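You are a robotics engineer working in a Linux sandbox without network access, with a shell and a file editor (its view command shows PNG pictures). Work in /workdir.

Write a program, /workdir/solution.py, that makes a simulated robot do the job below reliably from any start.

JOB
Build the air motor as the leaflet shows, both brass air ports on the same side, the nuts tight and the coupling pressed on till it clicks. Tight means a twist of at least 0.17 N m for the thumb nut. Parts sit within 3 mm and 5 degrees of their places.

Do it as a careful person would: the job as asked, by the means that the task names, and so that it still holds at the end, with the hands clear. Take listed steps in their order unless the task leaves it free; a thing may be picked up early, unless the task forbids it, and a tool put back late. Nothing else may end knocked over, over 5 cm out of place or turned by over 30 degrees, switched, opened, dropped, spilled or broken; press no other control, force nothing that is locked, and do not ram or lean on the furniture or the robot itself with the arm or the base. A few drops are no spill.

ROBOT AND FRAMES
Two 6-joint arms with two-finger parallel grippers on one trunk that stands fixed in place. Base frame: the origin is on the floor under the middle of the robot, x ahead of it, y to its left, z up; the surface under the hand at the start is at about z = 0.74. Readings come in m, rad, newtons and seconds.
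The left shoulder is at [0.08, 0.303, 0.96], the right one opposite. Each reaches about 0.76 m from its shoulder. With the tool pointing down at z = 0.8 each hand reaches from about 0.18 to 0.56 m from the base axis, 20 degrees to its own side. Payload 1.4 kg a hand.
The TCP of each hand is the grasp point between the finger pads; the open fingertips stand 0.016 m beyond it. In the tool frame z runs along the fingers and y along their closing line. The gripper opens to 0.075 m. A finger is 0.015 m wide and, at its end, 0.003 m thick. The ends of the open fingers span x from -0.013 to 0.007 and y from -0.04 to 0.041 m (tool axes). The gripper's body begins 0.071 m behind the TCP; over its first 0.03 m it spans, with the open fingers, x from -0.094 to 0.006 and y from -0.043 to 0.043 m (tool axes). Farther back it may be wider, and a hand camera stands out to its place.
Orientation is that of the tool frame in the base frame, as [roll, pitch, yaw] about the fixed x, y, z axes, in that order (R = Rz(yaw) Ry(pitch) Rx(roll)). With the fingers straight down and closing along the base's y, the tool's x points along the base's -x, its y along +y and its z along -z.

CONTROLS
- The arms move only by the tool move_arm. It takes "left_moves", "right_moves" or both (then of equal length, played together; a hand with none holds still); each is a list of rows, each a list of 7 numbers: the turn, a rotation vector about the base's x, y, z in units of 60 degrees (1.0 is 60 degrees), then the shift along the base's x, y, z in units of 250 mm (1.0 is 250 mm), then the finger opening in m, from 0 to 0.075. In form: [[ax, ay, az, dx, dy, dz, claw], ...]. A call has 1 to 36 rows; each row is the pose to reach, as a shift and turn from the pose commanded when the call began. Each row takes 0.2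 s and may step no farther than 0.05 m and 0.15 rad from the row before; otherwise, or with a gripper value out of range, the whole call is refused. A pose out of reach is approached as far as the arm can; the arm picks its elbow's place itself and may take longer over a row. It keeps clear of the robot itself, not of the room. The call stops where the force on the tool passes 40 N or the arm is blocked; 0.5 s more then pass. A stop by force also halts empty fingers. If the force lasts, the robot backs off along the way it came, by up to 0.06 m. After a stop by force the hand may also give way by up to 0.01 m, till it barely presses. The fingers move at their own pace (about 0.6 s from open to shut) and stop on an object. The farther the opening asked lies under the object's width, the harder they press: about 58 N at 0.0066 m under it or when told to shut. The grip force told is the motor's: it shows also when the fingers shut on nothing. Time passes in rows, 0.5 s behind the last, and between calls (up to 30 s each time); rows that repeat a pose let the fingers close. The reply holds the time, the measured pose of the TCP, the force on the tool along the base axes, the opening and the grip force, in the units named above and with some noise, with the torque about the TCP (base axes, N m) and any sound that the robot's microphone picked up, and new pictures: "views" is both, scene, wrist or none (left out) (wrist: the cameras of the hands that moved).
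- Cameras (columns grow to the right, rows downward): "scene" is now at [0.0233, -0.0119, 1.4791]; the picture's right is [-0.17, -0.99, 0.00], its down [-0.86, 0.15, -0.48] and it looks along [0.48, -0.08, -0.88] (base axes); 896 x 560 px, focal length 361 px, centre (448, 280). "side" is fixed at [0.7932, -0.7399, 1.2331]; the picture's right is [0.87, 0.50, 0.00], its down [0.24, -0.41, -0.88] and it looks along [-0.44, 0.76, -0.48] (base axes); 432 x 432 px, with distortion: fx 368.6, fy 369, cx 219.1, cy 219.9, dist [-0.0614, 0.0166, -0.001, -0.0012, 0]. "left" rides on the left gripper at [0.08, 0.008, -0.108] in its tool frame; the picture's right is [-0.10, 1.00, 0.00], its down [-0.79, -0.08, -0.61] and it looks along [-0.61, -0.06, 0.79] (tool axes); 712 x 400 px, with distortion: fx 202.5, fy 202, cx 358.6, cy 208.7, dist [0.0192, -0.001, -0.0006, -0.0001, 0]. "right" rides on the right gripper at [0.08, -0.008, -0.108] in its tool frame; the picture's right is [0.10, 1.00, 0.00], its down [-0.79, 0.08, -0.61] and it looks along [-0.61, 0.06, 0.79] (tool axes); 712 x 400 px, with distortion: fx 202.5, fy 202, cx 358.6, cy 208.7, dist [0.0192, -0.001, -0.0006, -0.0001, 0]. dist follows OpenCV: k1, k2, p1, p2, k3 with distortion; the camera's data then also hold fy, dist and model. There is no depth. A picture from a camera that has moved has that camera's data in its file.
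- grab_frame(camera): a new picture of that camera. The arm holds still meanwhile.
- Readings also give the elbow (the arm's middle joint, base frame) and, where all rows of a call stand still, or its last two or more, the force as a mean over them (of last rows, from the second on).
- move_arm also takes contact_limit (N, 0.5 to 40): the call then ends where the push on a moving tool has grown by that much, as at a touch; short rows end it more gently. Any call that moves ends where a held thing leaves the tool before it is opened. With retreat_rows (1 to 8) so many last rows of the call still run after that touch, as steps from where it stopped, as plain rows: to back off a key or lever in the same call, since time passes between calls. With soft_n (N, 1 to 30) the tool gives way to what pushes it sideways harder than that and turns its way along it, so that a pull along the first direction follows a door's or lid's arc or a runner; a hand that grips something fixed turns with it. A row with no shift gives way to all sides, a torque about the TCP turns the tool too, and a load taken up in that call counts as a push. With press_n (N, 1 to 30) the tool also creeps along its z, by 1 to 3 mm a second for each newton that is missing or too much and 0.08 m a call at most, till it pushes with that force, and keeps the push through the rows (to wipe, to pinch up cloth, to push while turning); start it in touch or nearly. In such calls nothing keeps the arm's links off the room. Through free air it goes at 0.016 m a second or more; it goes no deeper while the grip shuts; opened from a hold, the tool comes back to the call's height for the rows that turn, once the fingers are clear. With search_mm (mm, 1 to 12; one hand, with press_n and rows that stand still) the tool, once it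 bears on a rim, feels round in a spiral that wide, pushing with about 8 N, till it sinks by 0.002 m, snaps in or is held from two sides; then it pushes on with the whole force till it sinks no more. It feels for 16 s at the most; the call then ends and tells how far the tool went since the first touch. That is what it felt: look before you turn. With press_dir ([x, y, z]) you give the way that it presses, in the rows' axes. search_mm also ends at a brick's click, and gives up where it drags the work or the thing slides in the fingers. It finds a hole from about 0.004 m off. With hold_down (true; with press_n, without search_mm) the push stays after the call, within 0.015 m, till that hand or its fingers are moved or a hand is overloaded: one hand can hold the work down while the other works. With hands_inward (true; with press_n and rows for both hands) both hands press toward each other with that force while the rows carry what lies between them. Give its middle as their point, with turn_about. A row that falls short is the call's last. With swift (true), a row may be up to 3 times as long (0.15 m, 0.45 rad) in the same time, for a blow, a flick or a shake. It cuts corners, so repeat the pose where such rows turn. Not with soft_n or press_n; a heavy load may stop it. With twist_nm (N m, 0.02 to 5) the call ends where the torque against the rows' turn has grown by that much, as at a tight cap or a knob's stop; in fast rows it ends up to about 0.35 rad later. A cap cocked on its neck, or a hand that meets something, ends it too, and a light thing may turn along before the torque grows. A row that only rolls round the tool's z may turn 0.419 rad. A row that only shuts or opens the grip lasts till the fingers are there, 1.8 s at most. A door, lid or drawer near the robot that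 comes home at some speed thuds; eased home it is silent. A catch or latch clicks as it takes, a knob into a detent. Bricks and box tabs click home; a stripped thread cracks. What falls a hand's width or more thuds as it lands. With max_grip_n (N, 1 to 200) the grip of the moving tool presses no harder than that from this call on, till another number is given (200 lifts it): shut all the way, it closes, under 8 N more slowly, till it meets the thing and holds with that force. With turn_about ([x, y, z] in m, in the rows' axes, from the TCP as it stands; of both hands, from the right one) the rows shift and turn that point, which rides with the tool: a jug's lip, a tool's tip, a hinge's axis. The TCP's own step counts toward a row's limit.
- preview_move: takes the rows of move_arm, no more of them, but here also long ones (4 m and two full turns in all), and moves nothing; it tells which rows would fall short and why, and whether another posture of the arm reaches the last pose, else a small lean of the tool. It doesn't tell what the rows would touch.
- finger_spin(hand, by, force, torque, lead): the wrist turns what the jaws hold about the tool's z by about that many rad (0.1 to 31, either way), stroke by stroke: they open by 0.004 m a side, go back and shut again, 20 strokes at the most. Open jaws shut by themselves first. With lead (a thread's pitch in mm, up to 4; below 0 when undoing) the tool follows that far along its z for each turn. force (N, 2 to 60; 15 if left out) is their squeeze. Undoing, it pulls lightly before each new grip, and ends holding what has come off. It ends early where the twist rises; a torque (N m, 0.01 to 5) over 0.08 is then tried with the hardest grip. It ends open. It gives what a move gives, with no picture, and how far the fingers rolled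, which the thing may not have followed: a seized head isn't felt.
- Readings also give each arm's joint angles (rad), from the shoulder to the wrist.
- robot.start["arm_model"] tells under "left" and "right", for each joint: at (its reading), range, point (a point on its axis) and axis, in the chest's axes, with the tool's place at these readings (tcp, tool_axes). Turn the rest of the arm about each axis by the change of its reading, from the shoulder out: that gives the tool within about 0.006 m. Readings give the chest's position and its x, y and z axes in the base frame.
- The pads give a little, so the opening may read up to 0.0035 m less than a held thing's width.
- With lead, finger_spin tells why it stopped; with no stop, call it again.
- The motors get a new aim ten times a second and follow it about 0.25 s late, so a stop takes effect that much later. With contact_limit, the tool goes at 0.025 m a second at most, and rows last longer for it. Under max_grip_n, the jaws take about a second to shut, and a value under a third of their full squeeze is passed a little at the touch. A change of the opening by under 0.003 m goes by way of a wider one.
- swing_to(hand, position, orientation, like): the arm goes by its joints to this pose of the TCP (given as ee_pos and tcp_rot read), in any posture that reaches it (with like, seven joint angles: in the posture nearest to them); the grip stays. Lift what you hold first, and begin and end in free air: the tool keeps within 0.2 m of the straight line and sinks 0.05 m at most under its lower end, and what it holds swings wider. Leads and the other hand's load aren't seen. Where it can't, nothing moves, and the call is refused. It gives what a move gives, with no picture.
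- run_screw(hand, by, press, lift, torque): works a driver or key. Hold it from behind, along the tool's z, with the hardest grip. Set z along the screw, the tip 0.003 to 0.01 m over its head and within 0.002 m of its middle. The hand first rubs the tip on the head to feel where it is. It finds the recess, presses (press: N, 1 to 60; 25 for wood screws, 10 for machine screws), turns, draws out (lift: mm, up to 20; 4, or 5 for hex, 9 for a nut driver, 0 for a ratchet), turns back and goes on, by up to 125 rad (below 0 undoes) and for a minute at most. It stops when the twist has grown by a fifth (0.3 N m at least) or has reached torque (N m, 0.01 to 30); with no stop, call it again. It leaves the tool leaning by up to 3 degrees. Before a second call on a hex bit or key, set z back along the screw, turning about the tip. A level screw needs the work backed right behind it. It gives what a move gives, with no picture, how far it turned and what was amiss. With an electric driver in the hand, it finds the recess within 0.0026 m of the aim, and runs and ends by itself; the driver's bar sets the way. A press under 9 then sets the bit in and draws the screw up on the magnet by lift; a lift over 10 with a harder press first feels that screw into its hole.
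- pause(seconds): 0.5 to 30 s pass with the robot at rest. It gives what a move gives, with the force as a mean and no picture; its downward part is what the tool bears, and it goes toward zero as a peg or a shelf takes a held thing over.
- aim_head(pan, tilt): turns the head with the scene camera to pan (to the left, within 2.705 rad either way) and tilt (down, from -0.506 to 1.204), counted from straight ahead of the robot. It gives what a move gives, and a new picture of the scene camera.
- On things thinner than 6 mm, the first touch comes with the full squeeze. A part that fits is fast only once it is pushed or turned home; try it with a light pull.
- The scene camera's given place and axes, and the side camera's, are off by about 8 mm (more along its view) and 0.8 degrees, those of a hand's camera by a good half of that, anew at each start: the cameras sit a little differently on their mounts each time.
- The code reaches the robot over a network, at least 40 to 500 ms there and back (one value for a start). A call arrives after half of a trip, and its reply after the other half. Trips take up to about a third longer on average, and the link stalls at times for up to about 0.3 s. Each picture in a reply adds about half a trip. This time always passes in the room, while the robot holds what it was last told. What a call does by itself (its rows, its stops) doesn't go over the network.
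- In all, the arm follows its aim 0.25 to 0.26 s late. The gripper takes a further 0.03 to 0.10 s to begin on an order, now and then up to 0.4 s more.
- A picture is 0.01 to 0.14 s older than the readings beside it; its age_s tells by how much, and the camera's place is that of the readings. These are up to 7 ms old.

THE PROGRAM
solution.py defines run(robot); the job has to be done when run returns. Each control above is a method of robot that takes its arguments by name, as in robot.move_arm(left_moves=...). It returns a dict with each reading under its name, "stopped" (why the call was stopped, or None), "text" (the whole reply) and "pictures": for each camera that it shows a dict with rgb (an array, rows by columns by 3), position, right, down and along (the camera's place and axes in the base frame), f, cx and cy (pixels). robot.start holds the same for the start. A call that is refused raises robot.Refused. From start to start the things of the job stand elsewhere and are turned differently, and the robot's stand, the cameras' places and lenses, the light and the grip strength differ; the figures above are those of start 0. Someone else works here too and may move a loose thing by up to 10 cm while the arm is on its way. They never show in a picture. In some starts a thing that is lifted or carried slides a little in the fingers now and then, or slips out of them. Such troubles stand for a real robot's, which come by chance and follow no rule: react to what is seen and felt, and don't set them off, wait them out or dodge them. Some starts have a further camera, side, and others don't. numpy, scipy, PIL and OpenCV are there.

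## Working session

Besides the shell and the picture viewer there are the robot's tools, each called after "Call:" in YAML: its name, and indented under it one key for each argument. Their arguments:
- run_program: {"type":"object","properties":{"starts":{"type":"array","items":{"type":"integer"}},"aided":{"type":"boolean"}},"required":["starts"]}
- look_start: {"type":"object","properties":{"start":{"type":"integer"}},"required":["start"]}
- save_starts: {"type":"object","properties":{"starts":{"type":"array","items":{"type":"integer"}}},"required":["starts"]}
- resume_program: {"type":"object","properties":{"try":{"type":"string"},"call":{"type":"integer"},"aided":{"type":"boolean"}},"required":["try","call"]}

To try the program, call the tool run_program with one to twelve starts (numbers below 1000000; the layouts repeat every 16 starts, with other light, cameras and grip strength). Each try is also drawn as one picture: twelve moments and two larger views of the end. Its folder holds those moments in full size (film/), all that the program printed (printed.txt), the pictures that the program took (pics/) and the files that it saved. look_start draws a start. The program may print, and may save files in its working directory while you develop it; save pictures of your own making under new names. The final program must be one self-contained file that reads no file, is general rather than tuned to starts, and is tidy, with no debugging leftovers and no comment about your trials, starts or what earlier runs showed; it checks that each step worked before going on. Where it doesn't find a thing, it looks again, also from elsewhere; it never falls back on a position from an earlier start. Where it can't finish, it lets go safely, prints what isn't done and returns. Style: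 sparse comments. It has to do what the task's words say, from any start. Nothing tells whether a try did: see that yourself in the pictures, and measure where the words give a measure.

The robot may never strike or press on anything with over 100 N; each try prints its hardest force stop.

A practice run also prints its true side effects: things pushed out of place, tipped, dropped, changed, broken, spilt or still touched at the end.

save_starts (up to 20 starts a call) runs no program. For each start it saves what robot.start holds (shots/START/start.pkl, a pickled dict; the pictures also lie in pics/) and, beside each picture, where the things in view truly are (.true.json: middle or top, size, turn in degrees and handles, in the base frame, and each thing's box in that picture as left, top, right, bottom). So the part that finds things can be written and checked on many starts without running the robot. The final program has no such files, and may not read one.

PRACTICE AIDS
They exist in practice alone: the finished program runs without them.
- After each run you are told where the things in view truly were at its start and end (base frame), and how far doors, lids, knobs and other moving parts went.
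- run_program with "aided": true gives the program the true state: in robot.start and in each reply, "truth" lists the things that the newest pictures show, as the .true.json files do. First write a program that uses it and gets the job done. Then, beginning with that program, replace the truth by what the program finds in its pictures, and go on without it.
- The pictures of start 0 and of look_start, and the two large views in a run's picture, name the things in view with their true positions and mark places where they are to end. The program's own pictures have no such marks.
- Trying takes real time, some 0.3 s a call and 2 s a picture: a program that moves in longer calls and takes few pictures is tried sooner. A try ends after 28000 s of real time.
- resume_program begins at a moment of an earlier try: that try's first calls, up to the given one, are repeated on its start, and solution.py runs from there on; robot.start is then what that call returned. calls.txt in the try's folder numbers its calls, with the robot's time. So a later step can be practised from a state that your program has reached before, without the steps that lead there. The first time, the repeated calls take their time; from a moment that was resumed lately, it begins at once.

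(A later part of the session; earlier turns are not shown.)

```bash
cd /workdir && cat src/e_scene.py
```

```text
class ToolFrame:
    """Where a hand truly is: its reading, plus errors of the joints (fixed, sagging, wandering) and of the mounts."""
    FIXED, SAG, WANDER, SHOULDER, FLANGE = slice(0, 6), slice(6, 10), slice(10, 16), slice(16, 22), slice(22, 28)
    DRIFT = 0.15 * DEG

    def __init__(self, filt, side, reply):
        self.filter, self.side, self.shape, self.name = filt, side, Gripper(), side
        sd = np.r_[np.array([0.8, 1, 1, 3, 3, 3.5, 0.3, 0.3, 0.3, 0.4]) * DEG, [self.DRIFT] * 6,
                   spread(4, 0.6), spread(0.6, 0.5)]
        self.i, self.errors, self.q, self.key = filt.add(self, sd), np.zeros(len(sd)), None, None
        self.errors[self.SAG] = np.array([0.3, 0.25, 0.45, 1.2]) * DEG
        # The arm is set up so that the joint errors shift the tool little in the middle of its range.
        q = joints(side, pose(DOWN, SHOULDER[side] * [0, 0.7, 0] + [0.38, 0, 0.85]))
        mix = np.eye(len(sd))
        mix[16:19, self.FIXED] = -DOWN @ jacobian(side, q)[:3]
        filt.P[self.i, self.i] = mix @ filt.P[self.i, self.i] @ mix.T
        self.read(reply)

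    def read(self, reply):
        self.reading, self.shape.gap = read_pose(reply, self.side), reply[self.side + "_finger_gap"]
        q = joints(self.side, self.reading)
        if q is not None:
            if self.q is not None:
                self.forget(np.exp(-np.abs(q - self.q) / 0.5 - np.abs(q - self.q).max() / 3))
            self.q = q

    def forget(self, stay):
        i, P, stay = np.arange(28)[self.WANDER] + self.i.start, self.filter.P, np.broadcast_to(stay, 6)
        self.errors[self.WANDER] *= stay
        P[i] *= stay[:, None]
        P[:, i] *= stay
        P[i, i] += (1 - stay ** 2) * self.DRIFT ** 2

    def design(self, q):
        T, points, axes = chain(self.side, q)
        hand = apply(T, [-0.04, 0, -0.11])
        levers = [(0.3 * points[2] + 0.4 * points[3] + 0.3 * hand - points[1]) / 0.3,
                  (0.5 * points[3] + 0.4 * hand - 0.9 * points[2]) / 0.25, (hand - points[3]) / 0.1, (hand - points[4]) / 0.1]
        sag = np.zeros((6, 4))
        sag[1:5] = np.diag([r[0] * a[1] - r[1] * a[0] for r, a in zip(levers, axes[1:])])
        return np.hstack([np.eye(6), sag, np.eye(6)])

    def mounts(self, e):
        shoulder = pose(None, SHOULDER[self.side])
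        return nudge(shoulder, e[self.SHOULDER]) @ inv(shoulder), nudge(np.eye(4), e[self.FLANGE])

    def true_pose(self, q):
        e = self.errors + self.filter.x[self.i]
        stand, flange = self.mounts(e)
        return stand @ forward(self.side, q + self.design(q) @ e[:16]) @ flange

    def joints_for(self, T):
        """The joint readings at which the hand is truly at T, and the room left to the joints' ends."""
        stand, flange = self.mounts(self.errors)
        true = joints(self.side, inv(stand) @ T @ inv(flange))
        if slack(true) < -0.2:
            return None, -1.0
        q = true - self.design(true - self.errors[self.FIXED]) @ self.errors[:16]
        return q, min(slack(q), slack(true) + 0.02)

    def pose(self):
        key = self.q.tobytes() + (self.errors + self.filter.x[self.i]).tobytes()
        if key != self.key:
            self.key, self.cached = key, self.true_pose(self.q)
        return self.cached

    def jacobian(self):
        J = np.zeros((6, len(self.filter.x)))
        J[:, self.i] = np.hstack([jacobian(self.side, self.q) @ self.design(self.q),
                                  adjoint(inv(self.pose()) @ pose(None, SHOULDER[self.side])), np.eye(6)])
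        return J

    def commit(self):
        self.errors += self.filter.x[self.i]


def term(filt, outline, rel, sigma):
    """What one outline, fitted at rel, says about the filter's unknowns."""
    now, A = filt.between(outline.view.camera, outline.body)
    H, b, _ = outline.measure(rel, sigma)
    soft = np.linalg.inv(np.eye(6) + H @ np.diag(spread(0.06, 0.1) ** 2))
    return A, soft @ H, soft @ (b + H @ (twist(now, rel) + A @ filt.x))


class Match:
    def __init__(self, outline, rel, prior):
        self.outline = outline
        self.rel, self.share = outline.settle(rel, prior, (2, 1.6, 1.3, 1))
        d = twist(outline.rel, self.rel)
        self.tint, self.surprise = outline.tint(self.rel)[0, 0], d @ prior @ d
        self.score = self.share + 0.5 * self.tint - 0.008 * self.surprise


def locate(view, body, others, cov, places=(None,)):
    """The best match of a body near its expected pose, or near one of several; None if it is out of sight."""
    cov = cov + np.diag(spread(0.15, 0.15) ** 2)
    found = []
    for place in places:
        outline = Outline(view, body, others, place)
        if outline.size > 8:
            found += [(score, outline, rel) for score, rel in outline.search(cov, 3 if len(places) == 1 else 1)]
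    found.sort(key=lambda f: -f[0])
    return max((Match(outline, rel, np.linalg.inv(cov)) for _, outline, rel in found[:4]),
               key=lambda m: m.score, default=None)


class Scene:
    """All that is known about the bench."""

    def __init__(self):
        self.filter = Filter()
        self.things, self.tools, self.walls = [], [], np.zeros((0, 3))

    def add(self, kind, T, sd):
        thing = Frame(self.filter, None, T, sd, SHAPES[kind], kind)
        self.things.append(thing)
        return thing

    def all(self, kind):
        return [t for t in self.things if t.name == kind]

    def cloud(self, near, reach=0.3, without=()):
        clouds = [self.walls]
        for thing in self.things:
            T = thing.pose()
            if thing not in without and norm(T[:3, 3] - near) < reach + thing.shape.span:
                clouds.append(apply(T, thing.shape.skin))
        P = np.vstack(clouds)
        return P[norm(P - near) < reach]

    def doubt(self, camera, body, P=None):
        A = self.filter.between(camera, body)[1]
        return A @ (self.filter.P if P is None else P) @ A.T

    def fit(self, view, wanted=(), extra=3, skip=()):
        """Corrects the filter by one view, from the wanted things and a few landmarks. Returns the matches."""
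        filt, others, camera = self.filter, self.things + self.tools, view.camera
        ranked = []
        for thing in self.things:
            if thing not in skip and (thing in wanted or not isinstance(thing.parent, ToolFrame)):
                C = apply(inv(camera.pose()) @ thing.pose(), thing.shape.middle)
                if C[2] > 0.02 and view.within(view.pixels(C), -40):
                    outline = Outline(view, thing, others)
                    if outline.seen > (0.08 if thing in wanted else 0.4):
                        ranked.append((outline.size * outline.seen * DISTINCT.get(thing.shape.colour, 1), thing))
        ranked = [thing for _, thing in sorted(ranked, key=lambda r: -r[0])]
        marks = [thing for thing in ranked if thing not in wanted][:extra]
        terms, P, found = [], filt.P, {}
        for thing in ranked:
            if thing in wanted or thing in marks:
                match = locate(view, thing, others, self.doubt(camera, thing, P))
                if match and match.share > 0.42 and match.score > (0.52 if thing in wanted else 0.65):
                    found[thing] = match
                    terms.append(term(filt, match.outline, match.rel, 1))
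                    P = filt.solve(terms)
        outlines = [Outline(view, thing, others) for thing in found]
        for sigma in (1.3, 1, 1):
            terms = [term(filt, o, filt.between(camera, o.body)[0], sigma) for o in outlines if o.size > 4]
            filt.solve(terms)
        filt.commit(terms)
        return found


DISTINCT = {"metal": 0.4, "orange": 0.5, "white": 0.15}
```

```bash
cd /workdir && cat src/f_arm.py src/g_grasp.py
```

```text
# ---------------------------------------------------------------- moving the arms

LEAD = np.array([2.5, 2.5, 3.5]) * MM


class Trouble(Exception):
    """A step has failed in a way that the caller may be able to mend."""


def camera_mount(side):
    s = 1 if side == "left" else -1
    return rigid(pose(np.array([[-0.0975 * s, -0.7866, -0.6097], [0.9952, -0.077 * s, -0.0597 * s], [0, -0.6126, 0.7904]]),
                      [0.08, 0.008 * s, -0.1066]))


class Arm:
    """One arm. Poses given to it are true poses of the tool."""

    def __init__(self, robot, scene, side):
        self.robot, self.scene, self.side = robot, scene, side
        self.tool = ToolFrame(scene.filter, side, robot.start)
        self.camera = Frame(scene.filter, self.tool, camera_mount(side), spread(4, 0.4))
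        self.command, self.opening, self.held, self.other = self.tool.reading, 0.075, None, None
        self.reply = robot.start
        self.home = pose(tool_axes(0), [0.24, np.sign(SHOULDER[side][1]) * 0.44, 0.95])
        scene.tools.append(self.tool)

    def pose(self):
        return self.tool.pose()

    def reach(self, *poses):
        return min(self.tool.joints_for(T)[1] for T in poses)

    def outward(self, T):
        return unit((T[:3, 3] - SHOULDER[self.side]) * [1, 1, 0])

    def take(self, reply):
        self.reply = reply
        for tool in self.scene.tools:
            tool.read(reply)
        return reply

    def play(self, commands, opening=None, **options):
        self.opening = self.opening if opening is None else opening
        for i in range(0, len(commands), 36):
            part = commands[i:i + 36]
            rows = [[*(rotvec(T[:3, :3] @ self.command[:3, :3].T) / (60 * DEG)).tolist(),
                     *((T[:3, 3] - self.command[:3, 3]) / 0.25).tolist(), float(self.opening)] for T in part]
            reply = self.take(self.robot.move_arm(**{self.side + "_moves": rows}, **options))
            self.command = self.tool.reading if reply["stopped"] else part[-1]
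            if reply["stopped"]:
                break
        return reply

    def follow(self, poses, opening=None, step=0.04, hold=0, **options):
        """Goes through the poses, from each to the next by its joints."""
        commands, q = [self.command], joints(self.side, self.command)
        for T in poses:
            goal, room = self.tool.joints_for(T)
            if room < -0.01:
                raise Trouble("a pose is out of reach")
            q = goal if q is None else q
            d = twist(commands[-1], forward(self.side, goal))
            n = max(1, int(np.ceil(max(norm(d[:3]) / step, norm(d[3:]) / 0.14))))
            while True:
                part = [forward(self.side, q + (goal - q) * (i + 1) / n) for i in range(n)]
                steps = np.array([twist(a, b) for a, b in zip([commands[-1], *part], part)])
                if norm(steps[:, :3]).max() < 0.048 and norm(steps[:, 3:]).max() < 0.147 or n > 80:
                    break
                n += 1
            commands, q = commands + part, goal
        return self.play(commands[1:] + commands[-1:] * hold, opening, **options)

    def line(self, T, opening=None, step=0.02, **options):
        start = self.pose()
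        n = max(1, int(np.ceil(norm(T[:3, 3] - start[:3, 3]) / step)))
        return self.follow([blend(start, T, (i + 1) / n) for i in range(n)], opening, step=0.04, **options)

    def lead(self):
        """How far the command lies beyond the hand."""
        return self.command[:3, 3] - self.tool.reading[:3, 3]

    def settle(self, T, tolerance=0.8 * MM, tries=4):
        """Creeps up on a pose that is close by. The joints stick, so the command has to lead."""
        for _ in range(tries):
            miss = T[:3, 3] - self.pose()[:3, 3]
            if norm(miss / tolerance) < 1 and norm(twist(self.pose(), T)[3:]) < 0.7 * DEG:
                return True
            lead = self.lead()
            lead = np.where((lead * miss < 0) & (np.abs(miss) > tolerance), -0.3 * lead, lead)
            self.follow([shifted(T, np.clip(lead, -LEAD, LEAD))])
        return norm((T[:3, 3] - self.pose()[:3, 3]) / tolerance) < 1

    def fingers(self, opening, **options):
        return self.play([self.command], opening, **options)

    def view(self):
        return View(self.robot.grab_frame(camera=self.side)["pictures"][self.side], self.camera)

    def look(self, *wanted, **options):
        self.last = self.view()
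        return self.scene.fit(self.last, wanted, **options)

    def surface(self, T=None):
        """Points on the hand, the forearm and the upper arm."""
        T = self.pose() if T is None else T
        t = np.linspace(0, 1, 7)[:, None, None, None]
        hand = [(p[:, None] * t + p * (1 - t)).reshape(-1, 3) for p in Gripper.pieces(self.tool.shape.gap)]
        hand = np.unique(np.round(np.vstack(hand) / 0.008), axis=0) * 0.008
        points = chain(self.side, self.tool.joints_for(T)[0])[1]
        bones = np.vstack([np.linspace(points[i], points[i + 1], 9) for i in (1, 2, 3)])
        ball = 0.04 * unit(np.array(block(*[(-1, 0, 1)] * 3), float))
        return np.vstack([apply(T, hand), (bones[:, None] + ball).reshape(-1, 3)])

    def clearance(self, T, gap, points):
        low = min(apply(T, p)[:, 2].min() for p in Gripper.pieces(gap)[::-1]) - TABLE
        return min(low, Gripper.distance(apply(inv(T), points), gap))

    def outline(self, T):
        """Corners of the hand and its load."""
        P = np.vstack(Gripper.pieces(self.opening))
        return apply(T, np.vstack([P, apply(self.held.rel, self.held.shape.corners)]) if self.held else P)

    def raised(self, T, level):
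        """Poses that take the hand and its load from T up above a level, drawing in where the reach ends."""
        path, inward = [], -self.outward(T)
        need = level - self.outline(T)[:, 2].min()
        for _ in range(int(np.ceil(need / 0.03))):
            T = shifted(T, UP * need / np.ceil(need / 0.03))
            for _ in range(12):
                if self.reach(T) > 0.015:
                    break
                T = shifted(T, inward * 0.004)
            path.append(T)
        return path

    def route_room(self, poses, gap):
        """The least room that the hand and its load have along a route, not counting its tight ends."""
        qs = [self.tool.joints_for(T) for T in poses]
        if min(room for _, room in qs[1:]) < 0:
            return -1.0
        points = np.vstack([self.scene.cloud(self.pose()[:3, 3], 2, [self.held]), self.other.surface()])
        load = self.held and ConvexHull(apply(self.held.rel, self.held.shape.corners[::3])).equations
        least = 0.03
        for (a, _), (b, _) in zip(qs, qs[1:]):
            for t in np.linspace(0, 1, int(np.abs(b - a).max() / 0.04) + 2)[1:]:
                T = self.tool.true_pose(a + t * (b - a))
                near = points[np.abs(points - T[:3, 3]).max(1) < 0.28]
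                room = self.clearance(T, gap, near)
                if self.held:
                    P = apply(inv(T), near[norm(near - T[:3, 3]) < 0.11])
                    room = min(room, self.outline(T)[:, 2].min() - TABLE, *(P @ load[:, :3].T + load[:, 3]).max(1))
                ends = min(norm(T[:3, 3] - E[:3, 3]) for E in (poses[0], poses[-1]))
                least = min(least, room + max(0, 0.014 - 0.25 * ends))
        return least

    def travel(self, T, opening=None):
        """Goes to T through free air."""
        start, best = self.pose(), (-1.0, None)
        gap = max(self.tool.shape.gap, self.opening if opening is None else opening)
        routes = [(None, []), (0.79, []), (0.845, []), (0.88, []), (0.86, [self.home])]
        for level, via in routes:
            poses = [*self.raised(start, level), *via, *self.raised(T, level)[::-1], T] if level else [T]
            room = self.route_room([start, *poses], gap)
            best = max(best, (room, poses), key=lambda b: b[0])
            if room > 0.012:
                break
        if best[0] < 0.003:
            raise Trouble("no free way for the %s arm" % self.side)
        self.follow(best[1], opening, hold=1)
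        lag = twist(self.tool.reading, self.command)
        if norm(lag[:3]) > 0.008 or norm(lag[3:]) > 1.2 * DEG:
            self.command = self.tool.reading

    def park(self):
        if norm(self.pose()[:3, 3] - self.home[:3, 3]) > 0.02:
            self.travel(self.home)
# ---------------------------------------------------------------- choosing a grip

class Grip:
    """Where a part is gripped: how low the fingertips reach on it, its width there, and from which headings."""

    def __init__(self, tip, width, turns=None, steepest=60, out=0.0):
        self.tip, self.width, self.steepest, self.out = tip * MM, width * MM, steepest * DEG, out * MM
        self.turns = None if turns is None else np.array([t + k for t in turns for k in (0, 180)]) * DEG
        self.wide, self.narrow = min(0.075, self.width + 0.022), self.width + 0.008

    def tool(self, turn, tilt):
        """The tool's pose in the part's frame."""
        R = tool_axes(turn, tilt)
        pad = np.array([4 * MM * np.clip(tilt / (30 * DEG), -1, 1), 0, 0.016])
        return pose(R, [0, 0, self.tip] - R @ pad)


GRIPS = {"base": Grip(5, 54, (-33, 33)), "cylinder": Grip(16, 54, (-33, 33)), "plate": Grip(2.5, 54, (-30, 0, 30)),
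         "rotor": Grip(55, 10), "bearing": Grip(3.5, 26), "vane": Grip(27, 3, (0,)), "nut": Grip(15, 24),
         "coupling": Grip(10, 22)}
TILTS = np.array([0, 10, 20, 30, 38, 45, 50, 55, 60, -15]) * DEG
AROUND = np.arange(-180, 180, 15) * DEG


def strain(arm, T, gap, points, rise, least=0.0025):
    """The cost of coming down to T from rise above it; infinite where that cannot be done."""
    room = arm.reach(T)
    if room < 0.03:
        return np.inf
    room = min(room, arm.reach(shifted(T, UP * rise)))
    if room < 0.03 or arm.reach(shifted(T, 0.01 * arm.outward(T))) < 0:
        return np.inf
    floor = min(apply(T, p)[:, 2].min() for p in Gripper.BODY) - TABLE - 0.006
    P = apply(inv(T), points)
    free = min(floor, *(Gripper.distance(P - h * T[2, :3], gap) for h in (0, 0.012, 0.03)))
    if free < least:
        return np.inf
    return 0.04 / room + 0.003 / (free - least + 0.001) + 0.1 * abs(arm.tool.joints_for(T)[0][5])


class Plan:
    def __init__(self, cost, arm, thing, grip, hold, target):
        self.cost, self.arm, self.thing, self.grip, self.hold, self.target = cost, arm, thing, grip, hold, target


def plan_carry(scene, arms, thing, targets, rise, steepest, grip=None):
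    """The best way to take a thing and bring it down to one of the targets, or None."""
    grip, here, best = grip or GRIPS[thing.name], thing.pose(), None
    points = [scene.cloud(T[:3, 3], 0.3, [thing]) for T in (here, targets[0])]
    own = thing.shape.skin[thing.shape.skin[:, 2] > grip.tip + 0.03]
    for arm in arms:
        for tilt in TILTS[np.abs(TILTS) <= steepest + 1e-6]:
            base = 1.5 * tilt ** 2 + 0.3 * (tilt < 0)
            if best and best.cost < base:
                continue
            ends = None
            for turn in AROUND if grip.turns is None else grip.turns:
                hold = grip.tool(turn, tilt)
                cost = base + strain(arm, here @ hold, grip.wide, points[0], 0.025)
                if cost == np.inf or Gripper.distance(apply(inv(hold), own), grip.wide, False) < 0.001:
                    continue
                if grip.turns is not None:
                    ends = [(strain(arm, T @ hold, grip.narrow, points[1], rise, -0.001), T @ hold) for T in targets]
                elif ends is None:
                    ends = [T @ grip.tool(a, tilt) for T in targets for a in AROUND]
                    ends = [(strain(arm, T, grip.narrow, points[1], rise, -0.001), T) for T in ends]
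                more, end = min(ends, key=lambda e: e[0])
                if cost + more < (best.cost if best else np.inf):
                    best = Plan(cost + more, arm, thing, grip, hold, end @ inv(hold))
    return best
```

```bash
cd /workdir && cat src/h_job.py dev/hook.py dev/tlib.py dev/mk.sh
```

```text
# ---------------------------------------------------------------- the job

def note(*words):
    pass


class Job:
    def __init__(self, robot):
        self.robot, self.scene = robot, Scene()
        self.filter = self.scene.filter
        self.left, self.right = self.arms = [Arm(robot, self.scene, side) for side in SHOULDER]
        self.left.other, self.right.other = self.right, self.left
        self.world = Frame(self.filter, None, np.eye(4), np.zeros(6))
        for arm in self.arms:
            match = locate(View(robot.start["pictures"][arm.side], arm.camera), arm.tool, [],
                           self.scene.doubt(arm.camera, arm.tool))
            self.filter.commit([term(self.filter, match.outline, match.rel, 1)])

    def pick(self, plan):
        arm, thing, grip = plan.arm, plan.thing, plan.grip
        arm.other.park()

        def goal(height=0.0):
            return shifted(thing.pose() @ plan.hold, UP * height)

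        arm.travel(arm.raised(goal(), arm.outline(goal())[:, 2].min() + 0.045)[-1], grip.wide)
        if thing not in arm.look(thing):
            raise Trouble("the %s is not where it was" % thing.name)
        arm.line(goal(0.014))
        arm.look(thing)
        arm.line(goal())
        arm.settle(goal())
        arm.look(thing)
        gap = arm.fingers(0)[arm.side + "_finger_gap"]
        note("closed", gap, arm.reply[arm.side + "_finger_force"])
        self.clasp(arm, thing, grip)
        arm.follow(arm.raised(arm.pose(), arm.outline(arm.pose())[:, 2].min() + 0.025))
        arm.look(thing)

    def clasp(self, arm, thing, grip):
        thing.attach(arm.tool)
        arm.held = thing
        thing.loosen(spread([0.4, 2, 0.3], [2, 0.7, 2]), arm.pose())
        arm.tool.forget(0.7)
        point = [0, 0, grip.tip + 0.004]
        self.filter.constrain(arm.tool, thing, lambda T: [apply(T, point)[1], T[1, 2]], [0.2 * MM, 0.4 * DEG])
        if thing.name == "vane":
            self.filter.constrain(arm.tool, thing, lambda T: T[1, 0], 0.3 * DEG)

    def tool_for(self, arm, target):
        return target @ inv(arm.held.rel)

    def release(self, arm, opening):
        thing, arm.held = arm.held, None
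        thing.attach(self.world)
        arm.fingers(opening)
        arm.tool.forget(0.7)
        return thing

    def stand(self, thing, level=TABLE):
        """Takes in that a thing stands upright on a level."""
        thing.loosen(spread([1, 1, 3], [3, 3, 1.5]))
        self.filter.constrain(self.world, thing, lambda T: [T[2, 3] - level, T[2, 0], T[2, 1]], [0.05 * MM, 1e-3, 1e-3])

    def set_down(self, plan):
        arm, thing = plan.arm, plan.thing
        arm.travel(self.tool_for(arm, shifted(plan.target, UP * 0.015)))
        arm.look(thing)
        arm.line(self.tool_for(arm, shifted(plan.target, -UP * 0.001)), step=0.005)
        self.release(arm, plan.grip.wide)
        self.stand(thing)
        arm.line(shifted(arm.pose(), UP * 0.03))
        arm.look(thing)
# ---- dev hook
np.set_printoptions(precision=3,suppress=True,linewidth=170)
_log=open('dev.log','a',buffering=1)
class Spy:
    def __init__(s,robot,n=0): s.r=robot; s.n=n; s.start=robot.start; s.Refused=robot.Refused; s.clock=0; s.truth=None
    def __getattr__(s,k):
        f=getattr(s.r,k)
        def g(**kw):
            r=f(**kw); s.n+=1; s.clock=r.get('clock',s.clock); s.truth=r.get('truth',s.truth)
            extra=[l for l in r['text'].split('\n') if not l.startswith(('left_','right_','clock','chest','head','left joints','right joints','truth'))]
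            if k!='grab_frame' and (extra or r['stopped']): note('  <%s>'%k,extra)
            return r
        return g
SPY=None
def note(*w): print('%4d %6.1f'%(SPY.n,SPY.clock),*w,file=_log)
_fit=Scene.fit
def _spyfit(s,view,wanted=(),**kw):
    snap=io.BytesIO(); _P(snap).dump((s,view,wanted,kw)); open('v%04d.pkl'%SPY.n,'wb').write(snap.getvalue()) if SNAP else 0
    t0=time.time(); before=view.camera.pose(); rel={t:inv(before)@t.pose() for t in wanted}; found=_fit(s,view,wanted,**kw); after=view.camera.pose()
    outs=[Outline(view,t,s.things+s.tools) for t in dict.fromkeys([*found,*wanted])]
    note('  look',getattr(view.camera.parent,'side','head')[0],'%.1fs'%(time.time()-t0),' '.join('%s%s %.2f/%.2f/%.0f'%(t.name[:4],'*'*(t in wanted),m.share,m.tint,m.surprise) for t,m in found.items()),'MISS' if set(wanted)-set(found) else '',*[t.name for t in wanted if t not in found],
         *['| d%s %s'%(t.name[:3],f6(twist(rel[t],inv(after)@t.pose()))) for t in wanted[:1]])
    cv2.imwrite('raw%04d.png'%SPY.n,view.rgb[...,::-1]); cv2.imwrite('o%04d.jpg'%SPY.n,draw(view,[(o,o.rel) for o in outs if len(o.P)]),[1,90])
    return found
Scene.fit=_spyfit
SNAP=True
_play=Arm.play
def _spyplay(s,commands,opening=None,**kw):
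    r=_play(s,commands,opening,**kw)
    with open('moves.pkl','ab') as f: pickle.dump(dict(n=SPY.n,side=s.side,cmd=s.command,read=s.tool.reading,F=r[s.side+'_wrist_force'],Tq=r[s.side+'_torque'],held=s.held and s.held.name,kw=kw,true=s.pose()),f)
    return r
Arm.play=_spyplay
def checkpoint(job,name=''):
    save(job,'ck%d.pkl'%SPY.n); note('CHECKPOINT',SPY.n,name)
def from_truth(job,T):
    sc=job.scene
    for n in 'base cylinder plate rotor nut coupling bearing vane'.split():
        for t in T.get(n,[]):
            Tt=pose(rz(t['yaw']*DEG),[*t['centre'][:2],t['foot_top_z'][0]])
            if n in('base','cylinder'): Tt=Tt@pose(None,[0,0.0015,0])
            sc.add(n,Tt,spread([0.6,0.6,0.05 if n not in('bearing','vane') else 0.3],[0.05,0.05,0.5 if SHAPES[n].period else 0.01] if n!='vane' else [1.5,1,1]))
    v=np.mean([t['centre'] for t in T['vane']],0); a=rz(T['vane'][0]['yaw']*DEG)
    sc.add('vane rack',pose(a,[*v[:2],0.74]),spread([1,1,0.05],[0.05,0.05,0.5]))
    b=np.mean([t['centre'] for t in T['bearing']],0)
    sc.add('bearing rack',pose(a,np.r_[b[:2],0.74]+a@[0,0.03,0]),spread([1,1,0.05],[0.05,0.05,0.5]))
    sc.walls=np.array([[0.71+0.6*z,y,0.74+z] for z in np.arange(0,0.27,0.02) for y in np.arange(-0.2,0.2,0.02)])
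def state(arm): 
    r=arm.reply; s=arm.side
    return 'read-cmd %s F %s Tq %s gap %.4f'%(mm(arm.tool.reading[:3,3]-arm.command[:3,3]),r[s+'_wrist_force'],r[s+'_torque'],r[s+'_finger_gap'])
def begin(robot,resume=None):
    global SPY
    SPY=Spy(robot,int(resume.split('ck')[-1][:-4]) if resume else 0)
    return load('/workdir/runs/'+resume,SPY) if resume else Job(SPY)
def off(job,thing,seat): 
    return inv(seat)@thing.pose()
def lift_to(job,arm,seatf,h,o=(0,0)):
    """tool pose with held part at height h over the seat, keeping yaw for round parts"""
    s=seatf(); th=arm.held
    per=th.shape.period; a=heading(inv(s)@th.pose())
    s=s@pose(rz(a if per==0 else round(a/per)*per))
    return job.tool_for(arm,shifted(s,[o[0],o[1],h]))
def probe(job,arm,seatf,entry,offs,wanted,push=0.008):
    th=arm.held
    for o in offs:
        o=np.array(o)*MM
        arm.line(lift_to(job,arm,seatf,entry+0.006,o)); arm.look(th,*wanted)
        arm.line(lift_to(job,arm,seatf,entry+0.0005,o)); arm.settle(lift_to(job,arm,seatf,entry+0.0015,o),np.array([0.3,0.3,1])*MM,6); arm.look(th,*wanted)
        note('PROBE',mm(o),'before',mm(th.pose()[:3,3]-seatf()[:3,3]),'lean %.1f'%(lean(th.pose())/DEG),state(arm)); b0=wanted[0].pose()
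        c=arm.command
        arm.play([shifted(c,-UP*push*k/4) for k in(1,2,3,4)])
        note('   after',mm(th.pose()[:3,3]-seatf()[:3,3]),state(arm))
        wanted[0].loosen(spread([1,1,0],[0,0,1])); th.loosen(spread(0.3,1.5)); arm.look(th,*wanted)
        note('   seen',mm(th.pose()[:3,3]-seatf()[:3,3]),'lean %.1f'%(lean(th.pose())/DEG),'base moved',f6(twist(b0,wanted[0].pose())))
def spiral(radius,n,turns):
    t=(np.arange(n)+1)/n; return np.c_[np.cos(2*np.pi*turns*t),np.sin(2*np.pi*turns*t),0*t]*(radius*np.sqrt(t))[:,None]
def approach(job,arm,seatf,entry,o,wanted):
    th=arm.held
    arm.line(lift_to(job,arm,seatf,entry+0.016,o)); arm.line(lift_to(job,arm,seatf,entry+0.005,o)); arm.look(th,*wanted)
    arm.follow([shifted(lift_to(job,arm,seatf,entry+0.003,o),arm.lead())])
    lead=arm.lead()
    note('APPROACH',mm(o),'at',mm(th.pose()[:3,3]-seatf()[:3,3]),'lean %.1f'%(lean(th.pose())/DEG),state(arm))
    return lead
def seen(job,arm,seatf,wanted,b0):
    th=arm.held
    note('   after',mm(th.pose()[:3,3]-seatf()[:3,3]),state(arm))
    wanted[0].loosen(spread([1,1,0],[0,0,1])); th.loosen(spread(0.3,1.5)); arm.look(th,*wanted)
    note('   seen',mm(th.pose()[:3,3]-seatf()[:3,3]),'lean %.1f'%(lean(th.pose())/DEG),'base moved',f6(twist(b0,wanted[0].pose())))
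def probe2(job,arm,seatf,entry,offs,wanted,push=0.007,radius=0.004,builtin=False):
    th=arm.held
    for o in offs:
        o=np.array(o)*MM; lead=approach(job,arm,seatf,entry,o,wanted); b0=wanted[0].pose()
        T=shifted(lift_to(job,arm,seatf,entry-push,o),lead); arm.follow([T],step=0.003)
        note('   pushed',mm(th.pose()[:3,3]-seatf()[:3,3]),state(arm))
        if builtin: arm.play([arm.command]*2,press_n=6,search_mm=4); arm.command=arm.tool.reading
        elif radius: c=arm.command; arm.play([shifted(c,d) for d in spiral(radius,24,3)]+[c])
        seen(job,arm,seatf,wanted,b0)
#!/bin/bash
# usage: mk.sh experiment.py
cd /workdir; for f in src/*.py dev/util.py dev/hook.py "$@"; do cat $f; echo; echo; done > solution.py; python3 -m py_compile solution.py && echo built
```

```bash
cd /workdir && cat dev/util.py dev/common.py dev/t1.py dev/t2.py dev/t3.py dev/mont.py; ls runs runs/*; cat runs/008*/dev.log | tail -40
```

```text
def draw(v,outs,s=2,box=None):
    im=cv2.resize(v.rgb[...,::-1],None,fx=s,fy=s,interpolation=cv2.INTER_CUBIC)
    for o,rel in outs:
        for p,w in zip(v.pixels(apply(rel,o.P)),o.weight): cv2.circle(im,tuple(np.round(((p+0.5)*s-0.5)*16).astype(int).tolist()),8*(s>3)+4,(0,0,255) if w>=1 else (0,255,255),-1,cv2.LINE_AA,4)
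    return im if box is None else im[box[1]*s:box[3]*s,box[0]*s:box[2]*s]
def truth(r):
    T={}
    for t in r['truth']: T.setdefault(t['name'].split()[-1],[]).append(t)
    return T
def f6(d): return np.round(np.asarray(d)*[1e3,1e3,1e3,57.3,57.3,57.3],1).tolist()
def mm(p): return np.round(np.asarray(p)*1e3,1).tolist()
def show(T): return '%s yaw %.1f lean %.1f'%(mm(T[:3,3]),heading(T)/DEG,lean(T)/DEG)
class Fx:
    def __init__(s,T,shape=None,name=''): s.T=T; s.shape=shape; s.name=name
    def pose(s): return s.T
import pickle,io,time,json,os
class _P(pickle.Pickler):
    def persistent_id(s,o):
        if isinstance(o,Shape): return 'shape:'+[k for k,v in SHAPES.items() if v is o][0]
        if type(o).__name__=='Spy': return 'robot:'
        if isinstance(o,type) and globals().get(o.__name__) is o and o.__module__==Scene.__module__: return 'class:'+o.__name__
        if isinstance(o,View): o.maps={}; o.__dict__.pop('oriented',None); o.__dict__.pop('tone',None)
class _U(pickle.Unpickler):
    robot=None
    def persistent_load(s,p):
        k,n=p.split(':'); return SHAPES[n] if k=='shape' else globals()[n] if k=='class' else s.robot
def save(o,path):
    with open(path,'wb') as f: _P(f).dump(o)
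def load(path,robot=None):
    with open(path,'rb') as f:
        u=_U(f); u.robot=robot; return u.load()
import sys,pickle,json,glob,time,os
import numpy as np
np.set_printoptions(precision=3,suppress=True,linewidth=170)
for f in sorted(glob.glob('/workdir/src/*.py')): exec(compile(open(f).read(),f,'exec'))
exec(compile(open('/workdir/dev/util.py').read(),'util','exec'))
def run(robot):
    job=begin(robot); sc=job.scene; from_truth(job,truth(robot.start))
    L,R=job.arms
    for a in job.arms:
        a.travel(pose(tool_axes(-0.5*np.sign(SHOULDER[a.side][1]),20*DEG),[0.42,0.6*SHOULDER[a.side][1],0.9])); a.look(extra=6); a.park()
    for tilt in(0,35):
        T=pose(tool_axes(40*DEG,tilt*DEG),[0.36,-0.08,0.8]); R.travel(T,0.02); R.look(extra=6)
        T=shifted(T,UP*(TABLE-R.outline(T)[:,2].min()))
        R.line(shifted(T,UP*0.004)); R.look(extra=6)
        for h in(3,2,1,0,-1,-2,-3,-4,-6,-8,-4,0,4):
            R.follow([shifted(T,UP*h*MM)]); note('h',h,state(R),'model',mm(R.pose()[:3,3]-T[:3,3]))
            if h in(0,-4,-8,4):
                R.tool.forget(0.0); R.look(extra=6); note('   seen',f6(np.r_[R.pose()[:3,3]-T[:3,3],rotvec(R.pose()[:3,:3]@T[:3,:3].T)])); R.tool.errors[10:16]=0
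        for lim in(2,4):
            R.line(shifted(T,UP*0.01)); r=R.line(shifted(T,-UP*0.008),step=0.002,contact_limit=lim); note('limit',lim,state(R),'model',mm(R.pose()[:3,3]-T[:3,3]))
            R.play([R.command]); note('  hold',state(R))
            R.line(shifted(T,UP*0.02)); note('  up',state(R))
    R.park()
    base=sc.all('base')[0]
    plan=plan_carry(sc,job.arms,base,[pose(rz(a*DEG),[0.33,-0.04,TABLE]) for a in(180,)],0.03,60*DEG)
    note('plan',plan.arm.side,plan.cost,show(base.pose()@plan.hold))
    job.pick(plan); note(state(plan.arm)); job.set_down(plan); note('base',show(base.pose()))
    checkpoint(job)
def run(robot):
    job=begin(robot,'006_start12/ck22.pkl'); sc=job.scene
    L,R=job.arms
    base=sc.all('base')[0]
    b=sc.all('bearing')[0]; seatf=lambda:base.pose()@pose(None,[0,0,0.008])
    plan=plan_carry(sc,job.arms,b,[shifted(seatf(),UP*0.005)],0.075,30*DEG); arm=plan.arm
    note('plan',plan.arm.side,plan.cost,show(b.pose()@plan.hold),show(plan.target@plan.hold))
    job.pick(plan); note(state(arm))
    arm.travel(job.tool_for(arm,shifted(plan.target,UP*0.075))); arm.look(b,base)
    arm.line(lift_to(job,arm,seatf,0.025)); arm.look(b,base)
    checkpoint(job)
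    probe(job,arm,seatf,0.008,[(0,0),(0.7,0),(0,0.7),(-1.2,0),(0,-1.2),(2,0),(0,2),(0,0)],[base])
    job.release(arm,0.036); b.loosen(spread([1,1,3],[3,3,0])); arm.line(shifted(arm.pose(),UP*0.02)); arm.look(b,base); note('final',show(inv(base.pose())@b.pose()))
    checkpoint(job)
def run(robot):
    job=begin(robot,'007_start12/ck37.pkl'); sc=job.scene
    arm=job.left; base=sc.all('base')[0]; b=arm.held; seatf=lambda:base.pose()@pose(None,[0,0,0.008])
    probe2(job,arm,seatf,0.008,[(2,0),(0,2),(-2.5,0),(0,-2.5)],[base])
    probe2(job,arm,seatf,0.008,[(2,0),(0,-2.5)],[base],builtin=True)
    probe2(job,arm,seatf,0.008,[(0,0)],[base])
    arm.follow([shifted(arm.pose(),-UP*0.002)])
    job.release(arm,0.036); b.loosen(spread([1,1,3],[3,3,0])); arm.line(shifted(arm.pose(),UP*0.02)); arm.look(b,base); note('final',show(inv(base.pose())@b.pose()))
    T=pose(arm.pose()[:3,:3],seatf()[:3,3]+[0,0,0.008+0.016])
    arm.line(shifted(T,UP*0.01),0.014); arm.line(shifted(T,-UP*0.012),step=0.004); note('pressed',mm(arm.pose()[:3,3]-T[:3,3]),state(arm))
    arm.line(shifted(T,UP*0.03),0.036);  b.loosen(spread([1,1,3],[3,3,0])); arm.look(b,base); note('final',show(inv(base.pose())@b.pose()))
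    checkpoint(job)
import sys,cv2,numpy as np,glob
# mont.py run n1 n2 ... [box=x0,y0,x1,y1 in original px] [s=scale] [raw=1] [c=cols]
run=glob.glob('/workdir/runs/%s*'%sys.argv[1])[0]; o=dict(a.split('=') for a in sys.argv[2:] if '=' in a); ns=[int(a) for a in sys.argv[2:] if '=' not in a]
box=[int(v) for v in o.get('box','276,120,436,260').split(',')]; s=float(o.get('s',3)); c=int(o.get('c',3)); ims=[]
for n in ns:
    if 'raw' in o:
        p=sorted(glob.glob(run+'/raw%04d.png'%n))[0]; im=cv2.imread(p); k=1
    else: im=cv2.imread(run+'/o%04d.jpg'%n); k=2
    im=cv2.resize(im[box[1]*k:box[3]*k,box[0]*k:box[2]*k],None,fx=s/k,fy=s/k,interpolation=cv2.INTER_CUBIC if s>=k else cv2.INTER_AREA)
    if 'g' in o: im=(255*(im/255.)**float(o['g'])).astype(np.uint8)
    cv2.putText(im,str(n),(4,14),0,0.5,(255,255,255)); ims.append(im)
while len(ims)%c: ims.append(ims[0]*0)
cv2.imwrite('/workdir/w/a.png',np.vstack([np.hstack(ims[i:i+c]) for i in range(0,len(ims),c)]))
runs:
002_start0
003_start12
004_start12
005_start12
006_start12
007_start12
008_start12

runs/002_start0:
calls.txt
film
film.png
log.pkl
pics
printed.txt
solution.py

runs/003_start12:
calls.txt
film
film.png
log.pkl
pics
printed.txt
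solution.py

runs/004_start12:
calls.txt
film
film.png
log.pkl
pics
printed.txt
solution.py

runs/005_start12:
calls.txt
dev.log
film
film.png
o0002.jpg
o0005.jpg
o0008.jpg
o0010.jpg
o0015.jpg
o0020.jpg
o0023.jpg
o0025.jpg
o0027.jpg
o0029.jpg
o0039.jpg
o0041.jpg
o0046.jpg
o0051.jpg
o0054.jpg
o0056.jpg
o0058.jpg
o0060.jpg
o0071.jpg
pics
printed.txt
solution.py
v0002.pkl
v0005.pkl
v0008.pkl
v0010.pkl
v0015.pkl
v0020.pkl
v0023.pkl
v0025.pkl
v0027.pkl
v0029.pkl
v0039.pkl
v0041.pkl
v0046.pkl
v0051.pkl
v0054.pkl
v0056.pkl
v0058.pkl
v0060.pkl
v0071.pkl

runs/006_start12:
calls.txt
ck22.pkl
dev.log
film
film.png
o0002.jpg
o0005.jpg
o0008.jpg
o0010.jpg
o0013.jpg
o0016.jpg
o0018.jpg
o0022.jpg
pics
printed.txt
solution.py
v0002.pkl
v0005.pkl
v0008.pkl
v0010.pkl
v0013.pkl
v0016.pkl
v0018.pkl
v0022.pkl

runs/007_start12:
calls.txt
ck132.pkl
ck37.pkl
dev.log
film
film.png
moves.pkl
o0025.jpg
o0027.jpg
o0030.jpg
o0033.jpg
o0035.jpg
o0037.jpg
o0039.jpg
o0047.jpg
o0049.jpg
o0051.jpg
o0059.jpg
o0061.jpg
o0063.jpg
o0071.jpg
o0073.jpg
o0075.jpg
o0083.jpg
o0085.jpg
o0087.jpg
o0095.jpg
o0097.jpg
o0099.jpg
o0107.jpg
o0109.jpg
o0111.jpg
o0118.jpg
o0120.jpg
o0122.jpg
o0127.jpg
o0129.jpg
o0132.jpg
pics
printed.txt
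solution.py
v0025.pkl
v0027.pkl
v0030.pkl
v0033.pkl
v0035.pkl
v0037.pkl
v0039.pkl
v0047.pkl
v0049.pkl
v0051.pkl
v0059.pkl
v0061.pkl
v0063.pkl
v0071.pkl
v0073.pkl
v0075.pkl
v0083.pkl
v0085.pkl
v0087.pkl
v0095.pkl
v0097.pkl
v0099.pkl
v0107.pkl
v0109.pkl
v0111.pkl
v0118.pkl
v0120.pkl
v0122.pkl
v0127.pkl
v0129.pkl
v0132.pkl

runs/008_start12:
calls.txt
ck94.pkl
dev.log
film
film.png
moves.pkl
o0040.jpg
o0044.jpg
o0047.jpg
o0051.jpg
o0054.jpg
o0058.jpg
o0061.jpg
o0065.jpg
o0068.jpg
o0072.jpg
o0075.jpg
o0079.jpg
o0082.jpg
o0086.jpg
o0090.jpg
o0094.jpg
pics
printed.txt
raw0040.png
raw0044.png
raw0047.png
raw0051.png
raw0054.png
raw0058.png
raw0061.png
raw0065.png
raw0068.png
raw0072.png
raw0075.png
raw0079.png
raw0082.png
raw0086.png
raw0090.png
raw0094.png
solution.py
v0040.pkl
v0044.pkl
v0047.pkl
v0051.pkl
v0054.pkl
v0058.pkl
v0061.pkl
v0065.pkl
v0068.pkl
v0072.pkl
v0075.pkl
v0079.pkl
v0082.pkl
v0086.pkl
v0090.pkl
v0094.pkl
  51   77.4    seen [0.5, 2.0, 7.9] lean 0.6 base moved [-0.4, -0.2, 0.0, -0.0, 0.0, 0.3]
  54   80.1   look l 0.4s nut 0.89/0.84/7 base* 0.73/0.41/3 bear* 0.61/0.34/0 nut 0.89/0.75/0 vane 0.92/0.61/0  | dbea [0.0, 0.0, -0.0, 0.1, 0.2, -0.0]
  55   81.7 APPROACH [-2.5, 0.0] at [-2.7, 0.7, 9.7] lean 0.2 read-cmd [1.7, -0.1, 1.9] F [1.0, 0.9, 0.0] Tq [0.04, 0.01, 0.01] gap 0.0246
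  56   83.0    pushed [-2.3, -0.1, 7.9] read-cmd [1.9, -0.1, 8.7] F [1.4, 1.0, 3.1] Tq [-0.05, 0.06, 0.02] gap 0.0246
  57   88.7    after [-2.2, -0.2, 8.0] read-cmd [2.0, -0.3, 8.9] F [2.3, -2.6, 2.0] Tq [0.06, 0.11, 0.0] gap 0.0246
  58   88.7   look l 0.4s nut 0.89/0.85/2 bear* 0.61/0.41/0 base* 0.70/0.34/1 nut 0.84/0.76/0 vane 0.92/0.63/0  | dbea [-0.2, 0.0, 0.0, -0.4, 0.1, -0.0]
  58   88.7    seen [-2.4, -0.1, 8.0] lean 0.3 base moved [-0.2, 0.1, 0.0, -0.0, 0.0, 0.1]
  61   91.2   look l 0.4s nut 0.89/0.84/21 base* 0.74/0.43/11 nut 0.90/0.76/0 bear* 0.61/0.36/0 vane 0.92/0.62/0  | dbea [0.1, -0.0, -0.0, 0.1, -0.1, 0.0]
  62   92.8 APPROACH [0.0, -2.5] at [-0.8, -3.4, 12.1] lean 0.4 read-cmd [1.0, -0.4, 2.6] F [-1.2, 0.7, 0.4] Tq [0.04, -0.01, 0.04] gap 0.0246
  63   94.2    pushed [-0.0, -3.3, 7.9] read-cmd [0.9, -1.0, 9.4] F [-1.1, 0.3, 3.8] Tq [-0.04, 0.0, 0.0] gap 0.0246
  64   99.9    after [-0.2, -3.6, 8.1] read-cmd [0.8, -1.4, 9.6] F [2.2, -3.6, 3.8] Tq [0.01, 0.03, 0.01] gap 0.0246
  65   99.9   look l 0.4s nut 0.89/0.86/3 base* 0.72/0.38/1 nut 0.87/0.77/0 bear* 0.55/0.33/0 vane 0.92/0.63/0  | dbea [0.1, -0.0, -0.1, 0.1, 0.1, -0.0]
  65   99.9    seen [0.1, -3.4, 7.8] lean 0.1 base moved [0.2, 0.2, 0.0, -0.0, 0.0, -0.1]
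  68  102.4   look l 0.4s nut 0.89/0.84/4 base* 0.72/0.44/1 nut 0.90/0.76/0 bear* 0.64/0.33/0 vane 0.92/0.60/0  | dbea [-0.0, 0.1, 0.1, 0.2, 0.3, -0.0]
  69  104.0 APPROACH [2.0, 0.0] at [0.5, 1.6, 7.8] lean 0.2 read-cmd [-0.7, -0.5, -0.1] F [-0.1, -1.6, 0.4] Tq [0.06, 0.02, 0.04] gap 0.0246
  70  105.3    pushed [1.3, 0.1, 7.2] read-cmd [-1.3, -0.3, 6.1] F [0.3, -1.9, 2.8] Tq [0.06, -0.04, 0.03] gap 0.0246
  71  123.6   <move_arm> ['the left tool went since the first touch: [0.0, -0.0002, -0.0002]']
  71  123.6    after [-0.3, -0.1, 4.9] read-cmd [0.0, 0.0, 0.0] F [-3.4, 3.7, 9.1] Tq [0.01, 0.0, -0.03] gap 0.0246
  72  123.6   look l 0.5s nut 0.89/0.85/3 base* 0.71/0.33/1 nut 0.87/0.77/1 bear* 0.62/0.31/0 vane 0.92/0.62/0  | dbea [-0.1, -0.1, -0.0, -0.2, 0.2, 0.0]
  72  123.6    seen [0.0, 0.3, 5.5] lean 1.0 base moved [-0.3, -0.1, 0.0, -0.0, 0.0, 0.2]
  75  126.2   look l 0.5s nut 0.88/0.85/1 base* 0.73/0.33/1 nut 0.89/0.76/0 bear* 0.62/0.31/0 vane 0.93/0.64/0  | dbea [-0.0, -0.0, 0.0, -0.1, 0.1, -0.0]
  76  127.9 APPROACH [0.0, -2.5] at [-1.3, -0.7, 6.3] lean 0.7 read-cmd [-0.7, 3.6, -12.1] F [1.4, -1.3, 5.1] Tq [-0.01, 0.08, -0.04] gap 0.0246
  77  129.0    pushed [-0.9, -0.4, 5.8] read-cmd [-1.5, 5.5, -7.2] F [-3.0, 4.0, 6.4] Tq [-0.06, 0.06, 0.0] gap 0.0246
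  78  145.9   <move_arm> ['the left tool went since the first touch: [0.0001, -0.0002, 0.0]']
  78  145.9    after [-0.9, -0.8, 5.4] read-cmd [0.0, 0.0, 0.0] F [-0.9, 2.3, 9.4] Tq [-0.04, 0.01, -0.01] gap 0.0246
  79  145.9   look l 0.4s nut 0.87/0.87/22 base* 0.72/0.34/0 nut 0.88/0.76/0 bear* 0.62/0.30/0 vane 0.92/0.63/0  | dbea [-0.0, -0.1, 0.0, -0.6, 0.2, -0.0]
  79  145.9    seen [-0.2, 0.3, 5.7] lean 1.8 base moved [-0.1, 0.0, 0.0, -0.0, 0.0, -0.2]
  82  148.4   look l 0.4s nut 0.88/0.84/2 base* 0.73/0.32/1 nut 0.86/0.77/0 bear* 0.62/0.32/0 vane 0.92/0.62/0  | dbea [-0.0, -0.0, 0.0, 0.2, 0.1, 0.0]
  83  149.9 APPROACH [0.0, 0.0] at [-0.2, 0.4, 6.7] lean 0.0 read-cmd [0.3, 0.7, -10.9] F [2.1, -3.6, 5.0] Tq [0.09, 0.15, -0.04] gap 0.0246
  84  151.0    pushed [0.3, 0.8, 6.5] read-cmd [0.6, 1.4, -5.4] F [3.9, -5.7, 6.5] Tq [0.14, 0.16, -0.02] gap 0.0246
  85  156.7    after [-0.7, -0.2, 6.3] read-cmd [-0.4, 0.4, -5.6] F [1.0, -1.1, 7.7] Tq [0.05, 0.17, 0.04] gap 0.0246
  86  156.7   look l 0.4s nut 0.89/0.85/6 base* 0.71/0.32/0 nut 0.88/0.74/0 bear* 0.62/0.33/0 vane 0.93/0.65/0  | dbea [0.0, -0.0, -0.1, 0.3, 0.2, -0.0]
  86  156.7    seen [-0.3, 0.4, 6.2] lean 0.4 base moved [-0.1, 0.1, 0.0, -0.0, 0.0, 0.1]
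  88  160.5   <move_arm> ["left hand out of reach, approached as far as the arm can: row 1 (row 1: the arm can't take that pose from this posture; short by 0.0 m and 0.052 rad)"]
  90  161.7   look l 0.4s nut 0.89/0.85/3 base* 0.70/0.35/9 bear* 0.54/0.20/1 nut 0.90/0.76/3 vane 0.92/0.63/0  | dbea [-1.2, -0.3, -0.9, 0.4, 0.0, -0.0]
  90  161.7 final [1.1, 1.1, 11.1] yaw -178.4 lean 0.5
  92  164.8 pressed [3.1, -6.7, -1.2] read-cmd [3.0, -6.7, 11.2] F [3.0, -5.3, 11.0] Tq [-0.07, 0.2, 0.07] gap 0.0245
  94  165.9   look l 0.4s nut 0.89/0.85/2 base* 0.64/0.37/11 nut 0.86/0.78/1 bear* 0.54/0.22/1 vane 0.90/0.66/2  | dbea [-0.3, 0.6, -0.7, 2.5, -2.8, -0.1]
  94  165.9 final [1.4, 0.9, 10.8] yaw -178.5 lean 3.7
  94  165.9 CHECKPOINT 94 
```

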